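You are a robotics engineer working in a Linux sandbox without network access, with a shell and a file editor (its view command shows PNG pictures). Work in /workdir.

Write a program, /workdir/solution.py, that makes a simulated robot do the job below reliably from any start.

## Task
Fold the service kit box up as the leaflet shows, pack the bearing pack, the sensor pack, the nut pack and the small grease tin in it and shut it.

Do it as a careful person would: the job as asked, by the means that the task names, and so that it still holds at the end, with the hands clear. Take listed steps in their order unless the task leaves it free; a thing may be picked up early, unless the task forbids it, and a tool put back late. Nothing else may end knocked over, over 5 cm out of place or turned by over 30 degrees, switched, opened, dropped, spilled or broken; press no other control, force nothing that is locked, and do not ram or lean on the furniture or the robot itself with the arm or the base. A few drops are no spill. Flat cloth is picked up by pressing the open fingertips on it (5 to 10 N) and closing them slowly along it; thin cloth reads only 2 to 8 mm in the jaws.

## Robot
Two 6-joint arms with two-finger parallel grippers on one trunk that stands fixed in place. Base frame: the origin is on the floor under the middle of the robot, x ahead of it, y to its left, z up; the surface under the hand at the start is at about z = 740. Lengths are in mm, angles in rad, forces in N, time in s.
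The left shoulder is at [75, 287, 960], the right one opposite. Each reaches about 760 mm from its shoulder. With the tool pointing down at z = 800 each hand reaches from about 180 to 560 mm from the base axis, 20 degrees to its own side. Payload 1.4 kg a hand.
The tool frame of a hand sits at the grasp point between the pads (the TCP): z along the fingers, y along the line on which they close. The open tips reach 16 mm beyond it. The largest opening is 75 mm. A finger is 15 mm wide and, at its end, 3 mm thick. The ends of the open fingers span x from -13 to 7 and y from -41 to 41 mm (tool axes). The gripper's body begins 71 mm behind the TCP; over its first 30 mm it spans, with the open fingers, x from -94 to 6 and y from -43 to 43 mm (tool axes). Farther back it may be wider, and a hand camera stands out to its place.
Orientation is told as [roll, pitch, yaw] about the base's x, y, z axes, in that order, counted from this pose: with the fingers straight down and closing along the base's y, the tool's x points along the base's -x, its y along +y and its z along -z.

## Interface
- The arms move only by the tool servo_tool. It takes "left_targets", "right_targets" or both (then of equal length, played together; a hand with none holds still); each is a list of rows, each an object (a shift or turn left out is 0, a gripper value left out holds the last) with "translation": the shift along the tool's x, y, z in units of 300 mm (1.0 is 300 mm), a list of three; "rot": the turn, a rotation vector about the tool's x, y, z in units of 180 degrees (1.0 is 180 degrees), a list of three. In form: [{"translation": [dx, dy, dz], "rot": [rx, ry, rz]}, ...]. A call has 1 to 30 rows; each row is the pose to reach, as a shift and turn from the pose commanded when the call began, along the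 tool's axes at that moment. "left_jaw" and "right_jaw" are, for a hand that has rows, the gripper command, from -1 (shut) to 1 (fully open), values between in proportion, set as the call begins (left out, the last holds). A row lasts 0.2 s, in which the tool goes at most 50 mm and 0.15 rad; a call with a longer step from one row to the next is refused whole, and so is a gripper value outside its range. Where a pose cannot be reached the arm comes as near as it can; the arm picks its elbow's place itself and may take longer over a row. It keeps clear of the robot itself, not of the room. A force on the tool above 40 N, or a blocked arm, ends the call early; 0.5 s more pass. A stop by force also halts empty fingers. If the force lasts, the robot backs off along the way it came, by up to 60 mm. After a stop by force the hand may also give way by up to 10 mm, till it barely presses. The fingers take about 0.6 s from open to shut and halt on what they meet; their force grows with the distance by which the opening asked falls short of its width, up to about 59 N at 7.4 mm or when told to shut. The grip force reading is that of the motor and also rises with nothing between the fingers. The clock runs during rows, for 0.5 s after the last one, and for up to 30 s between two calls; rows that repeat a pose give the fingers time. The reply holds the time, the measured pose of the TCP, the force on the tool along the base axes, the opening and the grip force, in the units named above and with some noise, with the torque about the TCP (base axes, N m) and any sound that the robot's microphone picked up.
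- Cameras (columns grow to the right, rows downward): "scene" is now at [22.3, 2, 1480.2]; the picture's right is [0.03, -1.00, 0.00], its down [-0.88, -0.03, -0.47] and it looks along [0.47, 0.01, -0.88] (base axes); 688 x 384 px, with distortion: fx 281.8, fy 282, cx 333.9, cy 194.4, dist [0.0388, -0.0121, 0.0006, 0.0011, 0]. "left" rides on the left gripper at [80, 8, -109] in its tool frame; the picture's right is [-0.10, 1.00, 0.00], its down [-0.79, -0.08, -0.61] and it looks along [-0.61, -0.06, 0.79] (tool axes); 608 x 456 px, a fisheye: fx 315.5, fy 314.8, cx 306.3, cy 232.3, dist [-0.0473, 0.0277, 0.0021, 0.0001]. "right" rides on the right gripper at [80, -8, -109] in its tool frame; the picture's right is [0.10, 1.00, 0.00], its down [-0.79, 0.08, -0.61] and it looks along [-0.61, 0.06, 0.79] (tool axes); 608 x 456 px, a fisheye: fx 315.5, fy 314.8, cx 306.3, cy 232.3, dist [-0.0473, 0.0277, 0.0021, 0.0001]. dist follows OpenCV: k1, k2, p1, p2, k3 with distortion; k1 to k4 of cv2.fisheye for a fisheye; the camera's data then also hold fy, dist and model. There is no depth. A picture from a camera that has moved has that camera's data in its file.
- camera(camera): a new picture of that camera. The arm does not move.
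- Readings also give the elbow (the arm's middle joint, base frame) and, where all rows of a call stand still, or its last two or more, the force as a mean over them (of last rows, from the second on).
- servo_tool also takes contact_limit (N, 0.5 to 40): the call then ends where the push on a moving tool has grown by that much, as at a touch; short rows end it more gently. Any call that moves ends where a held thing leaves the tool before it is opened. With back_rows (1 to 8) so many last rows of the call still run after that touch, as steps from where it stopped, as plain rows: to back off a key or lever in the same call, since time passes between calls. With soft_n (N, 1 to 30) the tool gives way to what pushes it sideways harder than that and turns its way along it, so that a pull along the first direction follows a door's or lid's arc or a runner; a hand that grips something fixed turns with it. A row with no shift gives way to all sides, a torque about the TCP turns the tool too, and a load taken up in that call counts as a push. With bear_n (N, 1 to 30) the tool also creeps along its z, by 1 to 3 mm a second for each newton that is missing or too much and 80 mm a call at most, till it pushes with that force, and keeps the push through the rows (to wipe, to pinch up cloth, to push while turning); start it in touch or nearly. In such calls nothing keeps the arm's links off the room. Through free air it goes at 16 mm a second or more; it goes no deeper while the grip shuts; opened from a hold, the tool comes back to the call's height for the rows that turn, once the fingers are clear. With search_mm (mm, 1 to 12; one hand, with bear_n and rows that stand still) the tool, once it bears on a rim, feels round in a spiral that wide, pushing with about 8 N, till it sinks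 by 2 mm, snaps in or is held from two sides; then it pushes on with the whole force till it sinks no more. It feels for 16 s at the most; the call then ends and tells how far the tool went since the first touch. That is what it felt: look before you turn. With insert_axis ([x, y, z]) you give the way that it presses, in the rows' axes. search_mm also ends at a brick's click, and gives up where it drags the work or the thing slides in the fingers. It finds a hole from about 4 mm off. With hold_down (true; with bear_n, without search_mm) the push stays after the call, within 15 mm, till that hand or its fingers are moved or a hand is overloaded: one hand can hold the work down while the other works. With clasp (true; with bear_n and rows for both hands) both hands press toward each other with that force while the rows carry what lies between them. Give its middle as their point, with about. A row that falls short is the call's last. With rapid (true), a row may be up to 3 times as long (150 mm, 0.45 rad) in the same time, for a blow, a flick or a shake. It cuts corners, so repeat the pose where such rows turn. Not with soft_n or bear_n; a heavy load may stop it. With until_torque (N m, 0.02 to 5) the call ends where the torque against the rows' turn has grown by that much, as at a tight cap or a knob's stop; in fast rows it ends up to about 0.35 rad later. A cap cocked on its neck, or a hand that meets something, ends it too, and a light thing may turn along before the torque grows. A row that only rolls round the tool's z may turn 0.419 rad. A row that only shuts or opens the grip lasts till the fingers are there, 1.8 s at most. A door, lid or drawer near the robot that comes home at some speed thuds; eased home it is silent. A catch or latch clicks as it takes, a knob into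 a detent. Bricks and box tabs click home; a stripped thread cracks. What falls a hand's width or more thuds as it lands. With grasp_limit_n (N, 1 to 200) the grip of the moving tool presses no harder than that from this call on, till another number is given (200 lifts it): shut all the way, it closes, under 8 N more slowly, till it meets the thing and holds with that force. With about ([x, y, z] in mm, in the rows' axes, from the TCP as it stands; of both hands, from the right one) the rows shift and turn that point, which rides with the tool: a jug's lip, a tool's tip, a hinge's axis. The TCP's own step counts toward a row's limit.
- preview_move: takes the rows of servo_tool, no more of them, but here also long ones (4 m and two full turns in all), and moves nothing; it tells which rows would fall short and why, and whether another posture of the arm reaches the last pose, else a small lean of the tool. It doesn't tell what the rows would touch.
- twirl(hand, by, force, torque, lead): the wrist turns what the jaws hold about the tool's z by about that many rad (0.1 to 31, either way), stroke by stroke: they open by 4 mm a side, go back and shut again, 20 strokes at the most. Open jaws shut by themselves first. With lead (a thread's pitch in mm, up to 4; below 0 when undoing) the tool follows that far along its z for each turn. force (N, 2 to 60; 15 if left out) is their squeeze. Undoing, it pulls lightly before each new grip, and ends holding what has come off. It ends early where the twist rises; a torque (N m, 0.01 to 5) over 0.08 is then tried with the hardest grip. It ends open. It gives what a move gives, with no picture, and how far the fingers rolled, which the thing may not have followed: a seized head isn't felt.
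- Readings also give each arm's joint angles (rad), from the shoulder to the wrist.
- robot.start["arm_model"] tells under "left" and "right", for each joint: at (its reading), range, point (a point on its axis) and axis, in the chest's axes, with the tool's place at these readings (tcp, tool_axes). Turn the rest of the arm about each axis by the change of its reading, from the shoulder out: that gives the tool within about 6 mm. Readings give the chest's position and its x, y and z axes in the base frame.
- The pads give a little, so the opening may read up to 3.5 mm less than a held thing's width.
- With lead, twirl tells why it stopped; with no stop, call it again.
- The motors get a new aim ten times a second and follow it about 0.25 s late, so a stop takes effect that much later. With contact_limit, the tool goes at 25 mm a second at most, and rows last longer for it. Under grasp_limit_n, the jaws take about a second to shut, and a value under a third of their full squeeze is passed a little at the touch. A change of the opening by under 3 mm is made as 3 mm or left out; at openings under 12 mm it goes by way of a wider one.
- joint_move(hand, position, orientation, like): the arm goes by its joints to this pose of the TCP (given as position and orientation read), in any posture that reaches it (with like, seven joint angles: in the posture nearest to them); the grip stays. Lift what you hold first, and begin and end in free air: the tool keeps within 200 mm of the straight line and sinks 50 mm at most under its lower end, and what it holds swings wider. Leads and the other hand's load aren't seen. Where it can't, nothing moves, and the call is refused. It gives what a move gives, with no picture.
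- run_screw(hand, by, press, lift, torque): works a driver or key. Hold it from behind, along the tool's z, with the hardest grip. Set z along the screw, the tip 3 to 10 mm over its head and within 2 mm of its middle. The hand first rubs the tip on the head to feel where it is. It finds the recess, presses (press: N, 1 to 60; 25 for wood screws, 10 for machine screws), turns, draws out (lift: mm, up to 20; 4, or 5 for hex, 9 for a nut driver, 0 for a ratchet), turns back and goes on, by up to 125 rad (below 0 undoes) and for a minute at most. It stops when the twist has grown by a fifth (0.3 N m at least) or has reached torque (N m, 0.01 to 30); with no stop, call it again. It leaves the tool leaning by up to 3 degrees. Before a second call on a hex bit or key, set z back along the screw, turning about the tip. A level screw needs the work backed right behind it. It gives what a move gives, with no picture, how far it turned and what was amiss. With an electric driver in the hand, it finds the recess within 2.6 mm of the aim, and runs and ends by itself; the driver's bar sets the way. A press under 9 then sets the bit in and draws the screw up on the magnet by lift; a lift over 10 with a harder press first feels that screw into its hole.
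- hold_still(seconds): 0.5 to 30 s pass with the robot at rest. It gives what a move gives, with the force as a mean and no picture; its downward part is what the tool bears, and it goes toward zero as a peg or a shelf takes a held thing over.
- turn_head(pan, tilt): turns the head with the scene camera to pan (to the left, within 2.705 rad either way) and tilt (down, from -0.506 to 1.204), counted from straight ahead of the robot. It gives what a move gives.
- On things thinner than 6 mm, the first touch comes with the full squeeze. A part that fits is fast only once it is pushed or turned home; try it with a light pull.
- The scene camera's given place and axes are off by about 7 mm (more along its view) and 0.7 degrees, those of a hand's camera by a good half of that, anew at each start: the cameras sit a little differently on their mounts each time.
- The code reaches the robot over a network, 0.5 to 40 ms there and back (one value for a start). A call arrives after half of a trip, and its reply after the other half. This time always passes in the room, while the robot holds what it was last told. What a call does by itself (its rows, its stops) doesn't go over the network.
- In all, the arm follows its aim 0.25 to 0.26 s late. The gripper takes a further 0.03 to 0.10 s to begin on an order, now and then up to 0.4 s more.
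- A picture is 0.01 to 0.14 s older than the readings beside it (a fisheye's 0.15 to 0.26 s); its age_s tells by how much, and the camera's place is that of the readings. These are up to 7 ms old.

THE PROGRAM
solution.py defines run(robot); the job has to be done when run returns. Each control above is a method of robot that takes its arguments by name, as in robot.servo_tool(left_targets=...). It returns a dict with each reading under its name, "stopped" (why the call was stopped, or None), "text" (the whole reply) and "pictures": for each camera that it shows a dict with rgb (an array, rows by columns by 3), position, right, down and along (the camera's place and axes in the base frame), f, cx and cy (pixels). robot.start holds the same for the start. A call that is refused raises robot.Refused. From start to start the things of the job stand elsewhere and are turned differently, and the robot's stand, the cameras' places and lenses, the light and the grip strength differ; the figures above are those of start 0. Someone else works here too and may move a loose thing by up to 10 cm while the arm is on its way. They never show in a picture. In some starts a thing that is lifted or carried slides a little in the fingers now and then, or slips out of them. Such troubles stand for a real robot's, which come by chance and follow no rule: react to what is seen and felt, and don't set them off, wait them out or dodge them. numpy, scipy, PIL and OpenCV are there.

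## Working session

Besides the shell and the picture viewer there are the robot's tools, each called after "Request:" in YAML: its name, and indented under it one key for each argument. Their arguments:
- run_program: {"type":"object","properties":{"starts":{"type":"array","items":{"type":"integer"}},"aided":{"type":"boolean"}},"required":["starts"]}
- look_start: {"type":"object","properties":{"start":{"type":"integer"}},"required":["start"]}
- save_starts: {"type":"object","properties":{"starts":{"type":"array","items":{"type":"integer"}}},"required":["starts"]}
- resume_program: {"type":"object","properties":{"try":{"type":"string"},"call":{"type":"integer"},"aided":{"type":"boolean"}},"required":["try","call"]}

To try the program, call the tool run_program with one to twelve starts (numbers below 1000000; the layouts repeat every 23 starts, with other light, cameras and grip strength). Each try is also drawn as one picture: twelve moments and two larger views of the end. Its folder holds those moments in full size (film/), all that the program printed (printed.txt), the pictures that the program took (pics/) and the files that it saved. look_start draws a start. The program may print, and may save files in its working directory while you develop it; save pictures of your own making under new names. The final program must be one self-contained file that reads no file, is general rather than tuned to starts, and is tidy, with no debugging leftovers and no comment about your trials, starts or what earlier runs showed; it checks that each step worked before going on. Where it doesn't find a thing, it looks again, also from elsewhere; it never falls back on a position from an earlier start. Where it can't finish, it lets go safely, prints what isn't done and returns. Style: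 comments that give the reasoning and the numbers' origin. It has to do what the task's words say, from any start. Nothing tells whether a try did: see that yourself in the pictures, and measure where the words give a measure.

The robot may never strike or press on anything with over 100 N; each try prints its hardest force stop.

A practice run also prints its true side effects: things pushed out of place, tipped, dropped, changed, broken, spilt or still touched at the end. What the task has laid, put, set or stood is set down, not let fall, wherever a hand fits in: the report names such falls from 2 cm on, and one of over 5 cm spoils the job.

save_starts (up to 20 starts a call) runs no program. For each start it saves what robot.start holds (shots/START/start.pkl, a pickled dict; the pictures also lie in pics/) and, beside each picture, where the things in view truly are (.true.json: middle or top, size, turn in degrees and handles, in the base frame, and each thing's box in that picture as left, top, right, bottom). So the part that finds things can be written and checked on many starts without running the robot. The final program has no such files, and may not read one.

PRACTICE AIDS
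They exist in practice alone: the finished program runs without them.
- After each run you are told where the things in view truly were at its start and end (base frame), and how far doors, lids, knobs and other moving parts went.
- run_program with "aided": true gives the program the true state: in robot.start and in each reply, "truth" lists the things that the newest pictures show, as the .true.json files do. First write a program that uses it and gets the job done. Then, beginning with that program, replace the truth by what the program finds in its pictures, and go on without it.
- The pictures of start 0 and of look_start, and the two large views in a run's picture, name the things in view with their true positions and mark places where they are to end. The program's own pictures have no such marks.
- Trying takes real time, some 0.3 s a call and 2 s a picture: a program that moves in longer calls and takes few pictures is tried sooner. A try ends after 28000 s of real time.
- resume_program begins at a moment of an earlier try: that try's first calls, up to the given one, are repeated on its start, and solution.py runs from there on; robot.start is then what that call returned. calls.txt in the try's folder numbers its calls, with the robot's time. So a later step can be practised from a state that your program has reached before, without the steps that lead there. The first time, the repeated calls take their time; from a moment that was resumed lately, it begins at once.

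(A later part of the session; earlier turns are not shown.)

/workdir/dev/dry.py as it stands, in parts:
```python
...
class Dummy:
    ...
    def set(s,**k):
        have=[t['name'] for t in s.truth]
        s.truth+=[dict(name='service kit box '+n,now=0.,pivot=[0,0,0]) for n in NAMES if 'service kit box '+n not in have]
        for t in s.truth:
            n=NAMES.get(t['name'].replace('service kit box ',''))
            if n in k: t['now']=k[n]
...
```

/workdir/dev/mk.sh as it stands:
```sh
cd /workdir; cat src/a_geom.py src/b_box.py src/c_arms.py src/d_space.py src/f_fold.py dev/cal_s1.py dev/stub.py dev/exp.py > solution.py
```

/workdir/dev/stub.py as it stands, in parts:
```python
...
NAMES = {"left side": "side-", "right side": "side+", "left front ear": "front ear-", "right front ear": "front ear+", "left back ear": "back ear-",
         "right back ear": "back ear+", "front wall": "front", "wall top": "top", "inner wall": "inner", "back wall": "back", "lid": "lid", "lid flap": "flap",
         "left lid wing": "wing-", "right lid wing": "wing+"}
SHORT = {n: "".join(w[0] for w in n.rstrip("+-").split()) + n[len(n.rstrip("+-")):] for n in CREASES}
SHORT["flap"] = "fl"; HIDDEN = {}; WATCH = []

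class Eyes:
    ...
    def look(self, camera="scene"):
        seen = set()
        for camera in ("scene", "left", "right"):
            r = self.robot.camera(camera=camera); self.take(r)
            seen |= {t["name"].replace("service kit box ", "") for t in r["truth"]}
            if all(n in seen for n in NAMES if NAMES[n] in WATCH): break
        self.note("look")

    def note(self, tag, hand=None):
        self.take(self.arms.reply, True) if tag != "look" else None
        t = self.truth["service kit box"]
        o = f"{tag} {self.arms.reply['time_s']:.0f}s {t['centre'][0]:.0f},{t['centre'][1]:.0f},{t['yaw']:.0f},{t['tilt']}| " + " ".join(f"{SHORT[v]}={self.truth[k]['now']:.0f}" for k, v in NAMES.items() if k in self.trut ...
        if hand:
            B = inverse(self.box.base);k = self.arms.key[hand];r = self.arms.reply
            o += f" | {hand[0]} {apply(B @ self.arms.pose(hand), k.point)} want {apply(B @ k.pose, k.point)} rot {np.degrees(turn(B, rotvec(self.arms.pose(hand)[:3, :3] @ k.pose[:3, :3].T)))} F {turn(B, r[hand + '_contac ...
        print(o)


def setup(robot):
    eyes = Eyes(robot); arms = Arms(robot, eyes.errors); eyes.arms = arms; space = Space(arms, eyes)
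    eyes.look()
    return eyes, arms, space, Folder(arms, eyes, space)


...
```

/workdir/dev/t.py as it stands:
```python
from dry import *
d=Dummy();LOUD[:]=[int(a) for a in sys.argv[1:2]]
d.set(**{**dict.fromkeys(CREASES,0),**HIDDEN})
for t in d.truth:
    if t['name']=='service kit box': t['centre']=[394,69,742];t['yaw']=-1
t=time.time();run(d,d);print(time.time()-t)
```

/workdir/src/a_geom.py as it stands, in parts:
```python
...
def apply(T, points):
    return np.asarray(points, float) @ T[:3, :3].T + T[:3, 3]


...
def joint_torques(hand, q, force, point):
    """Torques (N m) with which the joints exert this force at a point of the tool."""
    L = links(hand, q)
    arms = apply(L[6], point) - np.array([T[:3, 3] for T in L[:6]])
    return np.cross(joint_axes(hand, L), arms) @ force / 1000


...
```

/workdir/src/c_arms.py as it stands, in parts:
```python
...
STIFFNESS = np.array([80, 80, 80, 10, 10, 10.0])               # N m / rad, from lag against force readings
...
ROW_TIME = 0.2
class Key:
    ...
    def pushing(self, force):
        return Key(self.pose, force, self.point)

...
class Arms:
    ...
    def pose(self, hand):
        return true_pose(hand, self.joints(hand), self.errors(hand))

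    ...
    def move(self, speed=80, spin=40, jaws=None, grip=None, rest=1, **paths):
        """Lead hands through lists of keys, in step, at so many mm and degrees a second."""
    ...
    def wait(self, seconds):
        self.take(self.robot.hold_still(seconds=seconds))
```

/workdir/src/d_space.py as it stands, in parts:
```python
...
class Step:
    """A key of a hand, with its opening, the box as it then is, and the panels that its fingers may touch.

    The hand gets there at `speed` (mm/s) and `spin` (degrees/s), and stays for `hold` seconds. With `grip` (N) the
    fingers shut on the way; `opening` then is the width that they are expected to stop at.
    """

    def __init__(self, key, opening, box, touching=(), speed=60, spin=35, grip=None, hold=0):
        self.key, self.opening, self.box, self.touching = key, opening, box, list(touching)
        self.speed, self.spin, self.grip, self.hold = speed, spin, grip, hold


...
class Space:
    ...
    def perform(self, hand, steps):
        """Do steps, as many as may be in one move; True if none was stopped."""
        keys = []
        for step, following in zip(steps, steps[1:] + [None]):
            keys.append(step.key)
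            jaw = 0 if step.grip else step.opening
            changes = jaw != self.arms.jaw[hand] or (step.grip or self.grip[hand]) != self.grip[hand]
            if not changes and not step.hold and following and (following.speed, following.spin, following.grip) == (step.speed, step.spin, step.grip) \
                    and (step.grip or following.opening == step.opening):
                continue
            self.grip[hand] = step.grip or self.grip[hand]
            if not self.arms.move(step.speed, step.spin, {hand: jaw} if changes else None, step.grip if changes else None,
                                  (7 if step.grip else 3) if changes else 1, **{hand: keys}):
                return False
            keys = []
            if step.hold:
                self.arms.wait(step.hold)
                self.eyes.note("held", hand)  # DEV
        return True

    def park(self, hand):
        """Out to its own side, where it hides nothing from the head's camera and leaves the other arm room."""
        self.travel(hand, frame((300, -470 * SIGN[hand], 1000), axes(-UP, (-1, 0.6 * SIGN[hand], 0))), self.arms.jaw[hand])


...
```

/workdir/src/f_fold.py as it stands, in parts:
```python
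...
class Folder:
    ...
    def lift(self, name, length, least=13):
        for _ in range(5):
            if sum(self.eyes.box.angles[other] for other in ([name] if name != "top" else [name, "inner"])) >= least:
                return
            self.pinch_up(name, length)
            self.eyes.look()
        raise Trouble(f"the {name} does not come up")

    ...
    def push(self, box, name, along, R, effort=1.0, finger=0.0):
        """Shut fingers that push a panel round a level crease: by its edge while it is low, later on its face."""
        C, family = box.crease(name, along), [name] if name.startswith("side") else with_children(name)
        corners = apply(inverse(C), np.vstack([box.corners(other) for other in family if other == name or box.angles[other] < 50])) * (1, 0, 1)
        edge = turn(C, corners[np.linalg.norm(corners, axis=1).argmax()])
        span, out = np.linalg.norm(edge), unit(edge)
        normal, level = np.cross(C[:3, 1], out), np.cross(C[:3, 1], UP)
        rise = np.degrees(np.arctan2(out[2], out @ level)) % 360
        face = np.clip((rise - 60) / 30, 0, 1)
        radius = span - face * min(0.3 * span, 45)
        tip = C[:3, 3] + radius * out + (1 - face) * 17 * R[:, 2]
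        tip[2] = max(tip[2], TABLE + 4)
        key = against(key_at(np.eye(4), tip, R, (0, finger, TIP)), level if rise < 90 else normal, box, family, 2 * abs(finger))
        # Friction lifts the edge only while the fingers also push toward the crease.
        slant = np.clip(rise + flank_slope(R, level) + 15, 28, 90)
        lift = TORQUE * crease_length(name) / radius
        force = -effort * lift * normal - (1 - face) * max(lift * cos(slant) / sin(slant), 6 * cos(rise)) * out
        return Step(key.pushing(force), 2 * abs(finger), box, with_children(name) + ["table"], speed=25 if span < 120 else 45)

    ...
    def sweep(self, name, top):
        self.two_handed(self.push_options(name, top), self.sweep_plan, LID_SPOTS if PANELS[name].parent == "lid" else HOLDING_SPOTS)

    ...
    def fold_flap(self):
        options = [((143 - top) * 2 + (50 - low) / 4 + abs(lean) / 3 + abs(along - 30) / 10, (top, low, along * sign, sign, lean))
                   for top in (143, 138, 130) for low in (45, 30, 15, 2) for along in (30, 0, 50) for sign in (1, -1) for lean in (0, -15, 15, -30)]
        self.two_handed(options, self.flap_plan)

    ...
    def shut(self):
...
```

```bash
cd /workdir; python3 - <<'E'
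s=open('src/d_space.py').read()
s=s.replace('''    fingers shut on the way; `opening` then is the width that they are expected to stop at.
    """

    def __init__(self, key, opening, box, touching=(), speed=60, spin=35, grip=None, hold=0):
        self.key, self.opening, self.box, self.touching = key, opening, box, list(touching)
        self.speed, self.spin, self.grip, self.hold = speed, spin, grip, hold
''','''    fingers shut on the way; `opening` then is the width that they are expected to stop at. Along `steer` the key's
    force is only a guess, to be corrected by where the hand gets to.
    """

    def __init__(self, key, opening, box, touching=(), speed=60, spin=35, grip=None, hold=0, steer=None):
        self.key, self.opening, self.box, self.touching = key, opening, box, list(touching)
        self.speed, self.spin, self.grip, self.hold, self.steer = speed, spin, grip, hold, steer
''')
s=s.replace('''        keys = []
        for step, following in zip(steps, steps[1:] + [None]):
            keys.append(step.key)
''','''        keys, extra = [], 0.0
        for step, following in zip(steps, steps[1:] + [None]):
            if step.steer is not None:
                extra = self.steer(hand, step, extra)
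                continue
            keys.append(step.key)
''')
s=s.replace("if not changes and not step.hold and following and (","if not changes and not step.hold and following and following.steer is None and (")
s=s.replace('''    def park(self''','''    def steer(self, hand, step, extra):
        """Push with the step's force and `extra` newtons more; return the extra that it truly needs."""
        key, guess = step.key, step.key.force @ step.steer
        for pause in [0] + [step.hold / 3] * 3 * (step.hold > 0):
            self.arms.move(step.speed, step.spin, rest=1 + int(pause / ROW_TIME), **{hand: key.pushing(key.force + extra * step.steer)})
            lag = (apply(key.pose, key.point) - apply(self.arms.pose(hand), key.point)) @ step.steer
            give = 1000 * (joint_torques(hand, self.arms.goal[hand], step.steer, key.point) ** 2 / STIFFNESS).sum()
            if VERBOSE: self.eyes.note(f"steer {guess:.1f}{extra:+.1f} lag {lag:.1f} give {give:.1f}", hand)  # DEV
            extra = np.clip(extra + 0.7 * lag / max(give, 1), -guess, guess + 2)
        return extra

    def park(self''')
open('src/d_space.py','w').write(s)
s=open('src/f_fold.py').read()
s=s.replace('speed=25 if span < 120 else 45)','speed=25 if span < 120 else 45,\n                    steer=-normal if effort else None)')
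s=s.replace("radius = span - face * min(0.3 * span, 45)","radius = span - face * np.clip(0.3 * span, 17, 45)")
s=s.replace("(143 - top) * 2 + (50 - low) / 4","(118 - top) * 2 + (50 - low) / 4").replace("for top in (143, 138, 130) for low","for top in (118, 110) for low")
open('src/f_fold.py','w').write(s)
s=open('dev/stub.py').read()
s=s.replace("WATCH = []","WATCH = []; VERBOSE = []")
s=s.replace('''for k, v in NAMES.items() if k in self.truth and abs(self.truth[k]["now"]) > 1.5)''','''for k, v in NAMES.items() if k in self.truth and abs(self.truth[k]["now"]) > 1.5 and (v in WATCH or not WATCH or tag == "look"))''')
open('dev/stub.py','w').write(s)
E
cat > dev/exp.py <<'E'
HIDDEN.update({"side+": 90, "side-": 90, "front": 90, "top": 80, "inner": 100, "front ear+": 90, "front ear-": 90, "back ear+": 87, "back ear-": 87, "wing-": 92, "wing+": 98})
def run(robot, d=None):
    WATCH[:] = ["flap", "lid", "back"]
    eyes, arms, space, f = setup(robot)
    def did(**k):
        if d: d.set(**k)
        eyes.look()
    if d: did(flap=20)
    f.lift("flap", 43)
    VERBOSE.append(1)
    f.sweep("back", 90); did(back=40)
    VERBOSE.clear()
    if eyes.box.angles["back"] < 25: return
    f.fold_flap(); did(flap=68)
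    if eyes.box.angles["flap"] < 50: return
    f.shut(); did(); arms.wait(20); did()
E
sh dev/mk.sh; cd dev; python3 t.py 2>&1 | grep -v "^look" | cut -c1-170; grep camera ../runs/054_start1/calls.txt | tail -5
```

```text
holder right (0, 35) [ 0.2  0.4 -0.9] 28 worker ['back', 90, 0, [0.1, -0.2, -1.0]] 37
steer 1.0+0.0 lag -16.6 give 3.0 19s 394,69,-1,0| fl=20 | l [ -6.  275.9  60.1] want [  2.3 305.5  51.5] rot [-6.2  1.7 -1.2] F [-0.4 -1.  -0.7] w 0.0 0.1
steer 1.0-1.0 lag -12.7 give 3.8 21s 394,69,-1,0| fl=20 | l [ -6.2 264.3 102.7] want [  2.3 285.1  99.9] rot [-4.   2.  -1.1] F [-0.4 -1.  -0.7] w 0.0 0.1
steer 1.0-1.0 lag -8.4 give 4.5 23s 394,69,-1,0| fl=20 | l [ -4.9 241.9 142.5] want [  2.3 254.4 142.5] rot [-2.   1.8 -0.8] F [-0.4 -1.  -0.7] w 0.0 0.1
steer 1.0-1.0 lag -4.3 give 4.9 25s 394,69,-1,0| fl=20 | l [ -2.8 209.1 176.3] want [  2.3 215.  177.3] rot [-0.5  1.3 -0.5] F [-0.4 -1.  -0.7] w 0.0 0.1
steer 1.0-1.0 lag -1.7 give 5.0 27s 394,69,-1,0| fl=20 | l [ -0.3 168.6 196.7] want [  1.7 170.  195.7] rot [ 0.3  0.4 -0.1] F [-0.4 -1.  -0.7] w 0.0 0.1
steer 1.1-1.0 lag -0.8 give 4.7 28s 394,69,-1,0| fl=20 | l [ -0.6 125.  197.1] want [  0.7 125.8 197.2] rot [ 0.2 -0.2  0.1] F [-0.4 -1.  -0.7] w 0.0 0.1
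steer 1.2-1.1 lag -1.2 give 4.2 30s 394,69,-1,0| fl=20 | l [ -0.7  82.9 187.2] want [ -0.   83.8 191.9] rot [0.2 0.5 0.1] F [-0.4 -1.  -0.7] w 0.0 0.1
steer 1.2-1.2 lag -0.9 give 4.2 34s 394,69,-1,0| fl=20 | l [ -0.7  83.2 187. ] want [ -0.   83.8 191.9] rot [0.3 0.5 0.1] F [-0.4 -1.  -0.7] w 0.0 0.1
steer 1.2-1.2 lag -0.9 give 4.2 38s 394,69,-1,0| fl=20 | l [ -0.7  83.2 187. ] want [ -0.   83.8 191.9] rot [0.3 0.5 0.1] F [-0.4 -1.  -0.7] w 0.0 0.1
steer 1.2-1.2 lag -0.9 give 4.2 42s 394,69,-1,0| fl=20 | l [ -0.7  83.2 187. ] want [ -0.   83.8 191.9] rot [0.3 0.5 0.1] F [-0.4 -1.  -0.7] w 0.0 0.1
holder right (0, 35) [ 0.2  0.4 -0.9] 33 worker [118, 30, 30, 1, -15] 34
held 78s 394,69,-1,0| b=40 fl=20 | l [-29.1 231.3 105.2] want [-30.  232.6 105.8] rot [ 0.3 -0.  -0.1] F [-0.4 -1.  -0.7] w 0.0 0.1
(1, -12) 34.56572058460532 (0, -1, 0, 42) 44.8709579217301 [[-0.8, 0.6, 0.0], [0.4, 0.6, 0.7], [0.4, 0.6, -0.7]] 27.532982773852858
half 110s 394,69,-1,0| b=40 fl=68 | l [-1.2 11.9 91.6] want [-0.  14.5 97.6] rot [ 0.5  0.6 -0.1] F [-0.4 -1.  -0.7] w 70.0 0.1
pinned 114s 394,69,-1,0| b=40 fl=68 | l [-29.   79.3  27. ] want [ 0.  60.2 61.9] rot [ 6.1  6.1 -0.1] F [-0.4 -1.  -0.7] w 70.0 0.1
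tucked 122s 394,69,-1,0| b=40 fl=68 | r [  1.7 -58.7  88.6] want [ -0.  -60.9  90.2] rot [-0.1 -0.1 -0.1] F [ 0.2 -0.8 -0.3] w 0.0 0.1
in 124s 394,69,-1,0| b=40 fl=68 | l [-30.   75.   26.4] want [ 0.  58.7 58.6] rot [ 4.7  6.5 -0.1] F [-0.4 -1.  -0.7] w 70.0 0.1
deeper 125s 394,69,-1,0| b=40 fl=68 | r [ -3.8 -48.1  75.3] want [  0.  -66.4  63.3] rot [ 4.3 -1.4  2.5] F [ 0.2 -0.8 -0.3] w 0.0 0.1
free 127s 394,69,-1,0| b=40 fl=68 | r [   3.1 -124.2  109.5] want [   0.6 -123.8  104.6] rot [ 0.4 -0.7  0.1] F [ 0.2 -0.8 -0.3] w 0.0 0.1
home 140s 394,69,-1,0| b=40 fl=68 | l [-18.6  47.7  28.3] want [ 0.  37.9 53.7] rot [2.7 4.3 0.2] F [-0.4 -1.  -0.7] w 70.0 0.1
8.257178783416748
228 781.4 s camera
238 823.1 s camera
249 870.2 s camera
250 870.2 s camera
251 870.2 s camera
```

```bash
cd /workdir; ls; wc -l src/*.py dev/*.py; cat dev/exp.py; cat dev/mk.sh
```

```text
dev
geo_fit.py
pics
runs
shots
solution.py
src
start0
summ.py
truth_pose.json
  272 src/a_geom.py
   98 src/b_box.py
  145 src/c_arms.py
  183 src/d_space.py
  393 src/f_fold.py
   21 dev/body.py
    1 dev/cal_s1.py
   24 dev/dry.py
   16 dev/exp.py
   39 dev/exp_cal.py
   55 dev/fit0.py
   32 dev/fit1.py
   25 dev/fit2.py
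   12 dev/fit3.py
    7 dev/kfit.py
   69 dev/kin.py
   23 dev/lay.py
    4 dev/off.py
   92 dev/rig.py
   79 dev/stub.py
    6 dev/t.py
   14 dev/t2.py
   17 dev/t3.py
   24 dev/t4.py
   45 dev/tips.py
   32 dev/util.py
 1728 total
HIDDEN.update({"side+": 90, "side-": 90, "front": 90, "top": 80, "inner": 100, "front ear+": 90, "front ear-": 90, "back ear+": 87, "back ear-": 87, "wing-": 92, "wing+": 98})
def run(robot, d=None):
    WATCH[:] = ["flap", "lid", "back"]
    eyes, arms, space, f = setup(robot)
    def did(**k):
        if d: d.set(**k)
        eyes.look()
    if d: did(flap=20)
    f.lift("flap", 43)
    VERBOSE.append(1)
    f.sweep("back", 90); did(back=40)
    VERBOSE.clear()
    if eyes.box.angles["back"] < 25: return
    f.fold_flap(); did(flap=68)
    if eyes.box.angles["flap"] < 50: return
    f.shut(); did(); arms.wait(20); did()
cd /workdir; cat src/a_geom.py src/b_box.py src/c_arms.py src/d_space.py src/f_fold.py dev/cal_s1.py dev/stub.py dev/exp.py > solution.py
```

```bash
cd /workdir; cat src/a_geom.py src/b_box.py
```

```text
import re

import cv2
import numpy as np
from scipy.spatial.transform import Rotation

HANDS = ("left", "right")
OTHER = {"left": "right", "right": "left"}
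TABLE = 740.0                      # height of the table top, from the task
UP = np.array([0.0, 0.0, 1.0])


class Trouble(Exception):
    """A step cannot be done or did not work."""


# ---------------------------------------------------------------- frames
# Poses are 4 x 4 matrices; lengths are in mm, and angles in the job's steps are in degrees.

def unit(v):
    v = np.asarray(v, float)
    return v / np.linalg.norm(v)


def rotation(vector):
    return cv2.Rodrigues(np.asarray(vector, float))[0]


def rotvec(R):
    return Rotation.from_matrix(R).as_rotvec()


def rx(a):
    c, s = np.cos(a), np.sin(a)
    return np.array([[1, 0, 0], [0, c, -s], [0, s, c]])


def ry(a):
    c, s = np.cos(a), np.sin(a)
    return np.array([[c, 0, s], [0, 1, 0], [-s, 0, c]])


def rz(a):
    c, s = np.cos(a), np.sin(a)
    return np.array([[c, -s, 0], [s, c, 0], [0, 0, 1]])


def sin(degrees):
    return np.sin(np.radians(degrees))


def cos(degrees):
    return np.cos(np.radians(degrees))


def frame(p=(0, 0, 0), R=None):
    T = np.eye(4)
    T[:3, 3] = p
    if R is not None:
        T[:3, :3] = R
    return T


def inverse(T):
    return frame(-T[:3, :3].T @ T[:3, 3], T[:3, :3].T)


def apply(T, points):
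    return np.asarray(points, float) @ T[:3, :3].T + T[:3, 3]


def turn(T, vectors):
    return np.asarray(vectors, float) @ T[:3, :3].T


def separation(A, B):
    """Distance (mm) and angle (rad) between two poses."""
    trace = np.sum(A[:3, :3] * B[:3, :3])
    return np.linalg.norm(A[:3, 3] - B[:3, 3]), np.arccos(np.clip((trace - 1) / 2, -1, 1))


def blend(A, B, s, about=(0, 0, 0)):
    """The pose at the fraction s from A to B; the point `about` of the tool goes straight."""
    R = A[:3, :3] @ rotation(s * rotvec(A[:3, :3].T @ B[:3, :3]))
    return frame((1 - s) * apply(A, about) + s * apply(B, about) - R @ about, R)


def axes(z, x):
    """The rotation whose z is given and whose x is as near to the given one as can be."""
    z = unit(z)
    x = unit(np.asarray(x, float) - z * np.dot(x, z))
    return np.stack([x, np.cross(z, x), z], 1)


def raised(T, height):
    return frame((0, 0, height)) @ T


def on_table(x, y, yaw):
    return frame((x, y, TABLE), rz(yaw))


# ---------------------------------------------------------------- the arms
# Link lengths and joint ranges are those of robot.start["arm_model"], without its locked third joint.

DOWN = np.diag([-1.0, 1.0, -1.0])
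SIGN = {"left": -1.0, "right": 1.0}
Q_LOW = np.array([-2.583, -1.536, 0.5, -1.536, 0.035, -2.059])       # the elbow is kept from stretching
Q_HIGH = np.array([3.019, 2.059, 3.054, 1.536, 3.107, 2.059])
TOOL = np.array([[0.0, 0, 1], [0, 1, 0], [-1, 0, 0]])
TIP = 16.0                         # the fingertips reach this far beyond the TCP


def shoulder(hand):
    return np.array([60, -300 * SIGN[hand], 960.0])


def links(hand, q):
    s = SIGN[hand]
    T1 = frame(shoulder(hand), rz(s * q[0]))
    T2 = T1 @ frame((20, 0, 0), ry(q[1]))
    T3 = T2 @ frame((0, 0, 264), ry(q[2] - np.pi / 2))
    T4 = T3 @ frame((245, 0, 60), ry(q[3]))
    T5 = T4 @ frame((73.9, 0, 0), rz(-s * (q[4] - np.pi / 2)))
    T6 = T5 @ frame((0, 0, 0), rx(s * q[5]))
    return T1, T2, T3, T4, T5, T6, T6 @ frame((166.4, 0, -44), TOOL)


def forward(hand, q):
    return links(hand, q)[-1]


def joint_room(q):
    return min((q - Q_LOW).min(), (Q_HIGH - q).min())


def solve(hand, T):
    """Joint angles for a tool pose, and the room left to the nearest limit (below 0: out of reach)."""
    s = SIGN[hand]
    R = T[:3, :3]
    w = T[:3, 3] - 166.4 * R[:, 2] - 44 * R[:, 0] - shoulder(hand)
    pan = np.arctan2(w[1], w[0])
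    M = rz(-pan) @ R @ TOOL.T
    swing = np.arcsin(np.clip(M[1, 0], -1, 1))
    pitch = np.arctan2(-M[2, 0], M[0, 0])
    roll = np.arctan2(-M[1, 2], M[1, 1])
    r, z = np.hypot(w[0], w[1]) - 20 - 73.9 * np.cos(pitch), w[2] + 73.9 * np.sin(pitch)
    forearm, span = np.hypot(245, 60), np.hypot(r, z)
    bend = np.arccos(np.clip((span ** 2 - 264 ** 2 - forearm ** 2) / (2 * 264 * forearm), -1, 1))
    lift = np.arctan2(r, z) - np.arctan2(forearm * np.sin(bend), 264 + forearm * np.cos(bend))
    elbow = bend + np.arctan2(60, 245)
    wrist = (pitch - lift - elbow + 1.5 * np.pi) % (2 * np.pi) - np.pi
    q = np.array([s * pan, lift, elbow, wrist, np.pi / 2 - s * swing, s * roll])
    return q, joint_room(q) - max(span - 264 - forearm, 0) / 100


def joint_axes(hand, L):
    s = SIGN[hand]
    return np.array([s * L[0][:3, 2], L[1][:3, 1], L[2][:3, 1], L[3][:3, 1], -s * L[4][:3, 2], s * L[5][:3, 0]])


def joint_torques(hand, q, force, point):
    """Torques (N m) with which the joints exert this force at a point of the tool."""
    L = links(hand, q)
    arms = apply(L[6], point) - np.array([T[:3, 3] for T in L[:6]])
    return np.cross(joint_axes(hand, L), arms) @ force / 1000


def gravity_torques(hand, q):
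    """Rough torques of the arm's own weight; only their pattern matters, their scale is fitted."""
    L = links(hand, q)
    A = joint_axes(hand, L)
    torques, moment, total = np.zeros(6), np.zeros(3), 0.0
    for j, centre, mass in ((5, (70, 0, 0), 0.9), (4, (0, 0, 0), 0.0), (3, (40, 0, 0), 0.5),
                            (2, (120, 0, 50), 1.0), (1, (0, 0, 130), 1.2)):
        moment = moment + mass * apply(L[j], centre)
        total += mass
        lever = moment - total * L[j][:3, 3]
        torques[j] = 9.81e-3 * (A[j, 1] * lever[0] - A[j, 0] * lever[1])
    return torques


def nudge(x):
    """A small motion: mm, and turns as mm at a lever of 200 mm."""
    return frame(x[:3], rotation(np.asarray(x[3:6]) / 200))


def bending(hand, q, errors):
    """What the joints truly add to the motors' angles: offsets, and sag under the arm's weight."""
    return (errors[:6] + gravity_torques(hand, q) * errors[6:12]) / 100


def misplacement(hand, errors):
    S = frame(shoulder(hand))
    return S @ nudge(errors[12:18]) @ inverse(S)


def true_pose(hand, q, errors):
    """Where the tool is when the motors read q."""
    return misplacement(hand, errors) @ forward(hand, q + bending(hand, q, errors))


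def motor_angles(hand, pose, errors):
    """Motor angles that truly bring the tool to this pose, and the room to their limits."""
    bent, room = solve(hand, inverse(misplacement(hand, errors)) @ pose)
    if room < -0.1:
        return bent, room
    q = bent - bending(hand, bent - bending(hand, bent, errors), errors)
    return q, min(room + 0.1, joint_room(q))


def read_pose(reply, hand):
    return frame(reply[hand + "_position"], Rotation.from_euler("xyz", reply[hand + "_orientation"]).as_matrix() @ DOWN)


# ---------------------------------------------------------------- the arms' bulk, as balls (x, y, z, radius)

def string(a, b, radius, count):
    return [(*p, radius) for p in np.linspace(a, b, count)]


def finger_balls():
    """One finger with its pad at y = 0: a wedge, measured in the hand cameras' pictures."""
    balls = []
    for z, thick, back in ((14.5, 3, -6), (7, 4, -12), (0, 5.3, -18), (-8, 7, -23), (-16, 9, -29), (-28, 14.5, -37),
                           (-42, 20, -47), (-56, 25, -66)):
        r = thick / 2
        balls += string((6 - r, r, z), (back + r, r, z), r, 3 if z > 5 else 4)
    return np.array(balls)


FINGER = finger_balls()
WRIST = np.array(string((0, -12, 0), (0, 12, 0), 33, 2) + string((20, 0, 30), (74, 0, 58), 31, 3))
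FOREARM = np.array(string((0, 0, 0), (50, 0, 55), 42, 3) + string((80, 0, 60), (235, 0, 60), 33, 7))
UPPER_ARM = np.array(string((0, 0, 40), (0, 0, 240), 42, 6))
_hand_balls = {}


def hand_balls(hand, opening):
    """Fingers first, then the gripper's body, its motor and the camera on its stalk."""
    key = hand, round(opening)
    if key not in _hand_balls:
        finger = FINGER + (0, key[1] / 2, 0, 0)
        half, y = max(50, key[1] / 2 + 28) - 12, -8 * SIGN[hand]
        rest = [b for x in (-82, -57, -31, -5) for b in string((x, -half, -76), (x, half, -76), 12.5, 6)]
        rest += string((-44, 0, -105), (-44, 0, -180), 31, 4)
        rest += string((-10, y, -112), (65, y, -114), 10, 5) + [(88, y, -119, 24)]
        _hand_balls[key] = np.vstack([finger, finger * (1, -1, 1, 1), rest])
    return _hand_balls[key]


def place_balls(T, balls):
    return np.column_stack([apply(T, balls[:, :3]), balls[:, 3]])


def arm_balls(hand, q, opening, tool=None):
    L = links(hand, q)
    return np.vstack([place_balls(L[6] if tool is None else tool, hand_balls(hand, opening)),
                      place_balls(L[3], WRIST), place_balls(L[2], FOREARM), place_balls(L[1], UPPER_ARM)])


def ball_gap(A, B):
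    a, b = A[:, :3], B[:, :3]
    squares = (a * a).sum(1)[:, None] + (b * b).sum(1) - 2 * a @ b.T
    return (np.sqrt(np.maximum(squares, 0)) - A[:, 3, None] - B[:, 3]).min()


def trunk_gap(balls):
    """Gap to the plate that the arms stand on: it ends at x = 168, between z = 873 and 893."""
    balls = balls[:-len(UPPER_ARM)]
    d = np.column_stack([balls[:, 0] - 168, abs(balls[:, 2] - 883) - 10])
    return (np.linalg.norm(np.maximum(d, 0), axis=1) + np.minimum(d.max(1), 0) - balls[:, 3]).min()


# ---------------------------------------------------------------- the box
# The blank, measured in pictures of it. Its frame: origin under the middle of the floor, y toward the lid.
# Names end in + or - for the two halves. Each panel: parent, a point of its crease, the way it runs
# from the crease when flat, and its convex outline.

CARD = 3.0


def blank():
    def both(*half):
        return list(half) + [(-x, y) for x, y in half[::-1]]

    panels = {
        "floor": (None, (0, 0), (1, 0), both((91.5, -76.6), (91.5, 76.7))),
        "front": ("floor", (0, -76.6), (0, -1), both((92, -127.55), (92, -76.6))),
        "top": ("front", (0, -127.55), (0, -1), both((89, -134.4), (90, -127.55))),
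        "inner": ("top", (0, -134.4), (0, -1), both((86.5, -182.7), (89, -134.4))),
        "back": ("floor", (0, 76.7), (0, 1), both((91, 76.7), (91, 127.4))),
        "lid": ("back", (0, 127.4), (0, 1), both((87, 127.4), (87, 270.4))),
        "flap": ("lid", (0, 270.4), (0, 1), both((82, 270.4), (70, 313.4))),
    }
    for end, s in (("+", 1), ("-", -1)):
        def half(*points):
            return [(s * x, y) for x, y in points[::s]]

        panels["side" + end] = ("floor", (s * 91.5, 0), (s, 0),
                                half((91.5, -73.2), (142.9, -73.2), (142.9, 73.2), (91.5, 73.2)))
        panels["front ear" + end] = ("side" + end, (s * 117, -73.2), (0, -1),
                                     half((93.5, -131.8), (131.5, -131.8), (141, -112), (141, -73.2), (93.5, -73.2)))
        panels["back ear" + end] = ("side" + end, (s * 117, 73.2), (0, 1),
                                    half((93.5, 73.2), (141, 73.2), (141, 112), (131.5, 131.8), (93.5, 131.8)))
        panels["wing" + end] = ("lid", (s * 87, 199), (s, 0),
                                half((87, 134), (100.5, 139.5), (114, 153), (123, 168), (129.6, 182), (129.6, 248),
                                     (87, 264.3)))
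    return panels


class Panel:
    def __init__(self, parent, point, way, outline):
        self.parent = parent
        # The crease's frame: x along the flat panel, z toward the inside of the box; folding turns x toward z.
        self.crease = frame((*point, CARD / 2), axes(UP, (*way, 0)))
        self.outline = np.array(outline, float)
        sides = np.roll(self.outline, -1, 0) - self.outline
        self.normals = sides[:, ::-1] * (1, -1) / np.linalg.norm(sides, axis=1)[:, None]
        self.offsets = (self.normals * self.outline).sum(1)
        self.length = ((self.outline - point) @ way).max()


PANELS = {name: Panel(*data) for name, data in blank().items()}
CREASES = [name for name in PANELS if name != "floor"]
NORMALS = np.array([np.resize(panel.normals, (7, 2)).T for panel in PANELS.values()])
OFFSETS = np.array([np.resize(panel.offsets, (1, 7)) for panel in PANELS.values()])


def among(names):
    return np.array([name in names for name in PANELS])


def panel_frames(base, angles):
    """For each panel, the motion that takes its points in the flat blank to their place."""
    frames = {"floor": base}
    for name in CREASES:
        panel = PANELS[name]
        fold = frame(R=ry(-np.radians(angles[name])))
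        frames[name] = frames[panel.parent] @ panel.crease @ fold @ inverse(panel.crease)
    return frames


class Shape:
    """The box in one pose and state of folding."""

    def __init__(self, base, angles):
        self.base, self.angles = base, dict(angles)
        self.frames = panel_frames(base, angles)
        self.backward = np.array([inverse(self.frames[name]) for name in PANELS])

    def but(self, angles=(), base=None):
        return Shape(self.base if base is None else base, {**self.angles, **dict(angles)})

    def crease(self, name, along=0.0):
        panel = PANELS[name]
        return self.frames[panel.parent] @ panel.crease @ frame((0, along, 0))

    def corners(self, name):
        outline = PANELS[name].outline
        return apply(self.frames[name], np.column_stack([outline, np.full(len(outline), CARD / 2)]))

    def lies_flat(self, name):
        return self.corners(name)[:, 2].max() < TABLE + 8

    def gaps(self, balls):
        """From each panel (rows, in the order of PANELS) to each ball (columns)."""
        p = balls[:, :3] @ self.backward[:, :3, :3].transpose(0, 2, 1) + self.backward[:, None, :3, 3]
        beside = np.maximum((p[..., :2] @ NORMALS - OFFSETS).max(2), 0)
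        return np.hypot(beside, p[..., 2] - CARD / 2) - balls[:, 3] - CARD / 2
```

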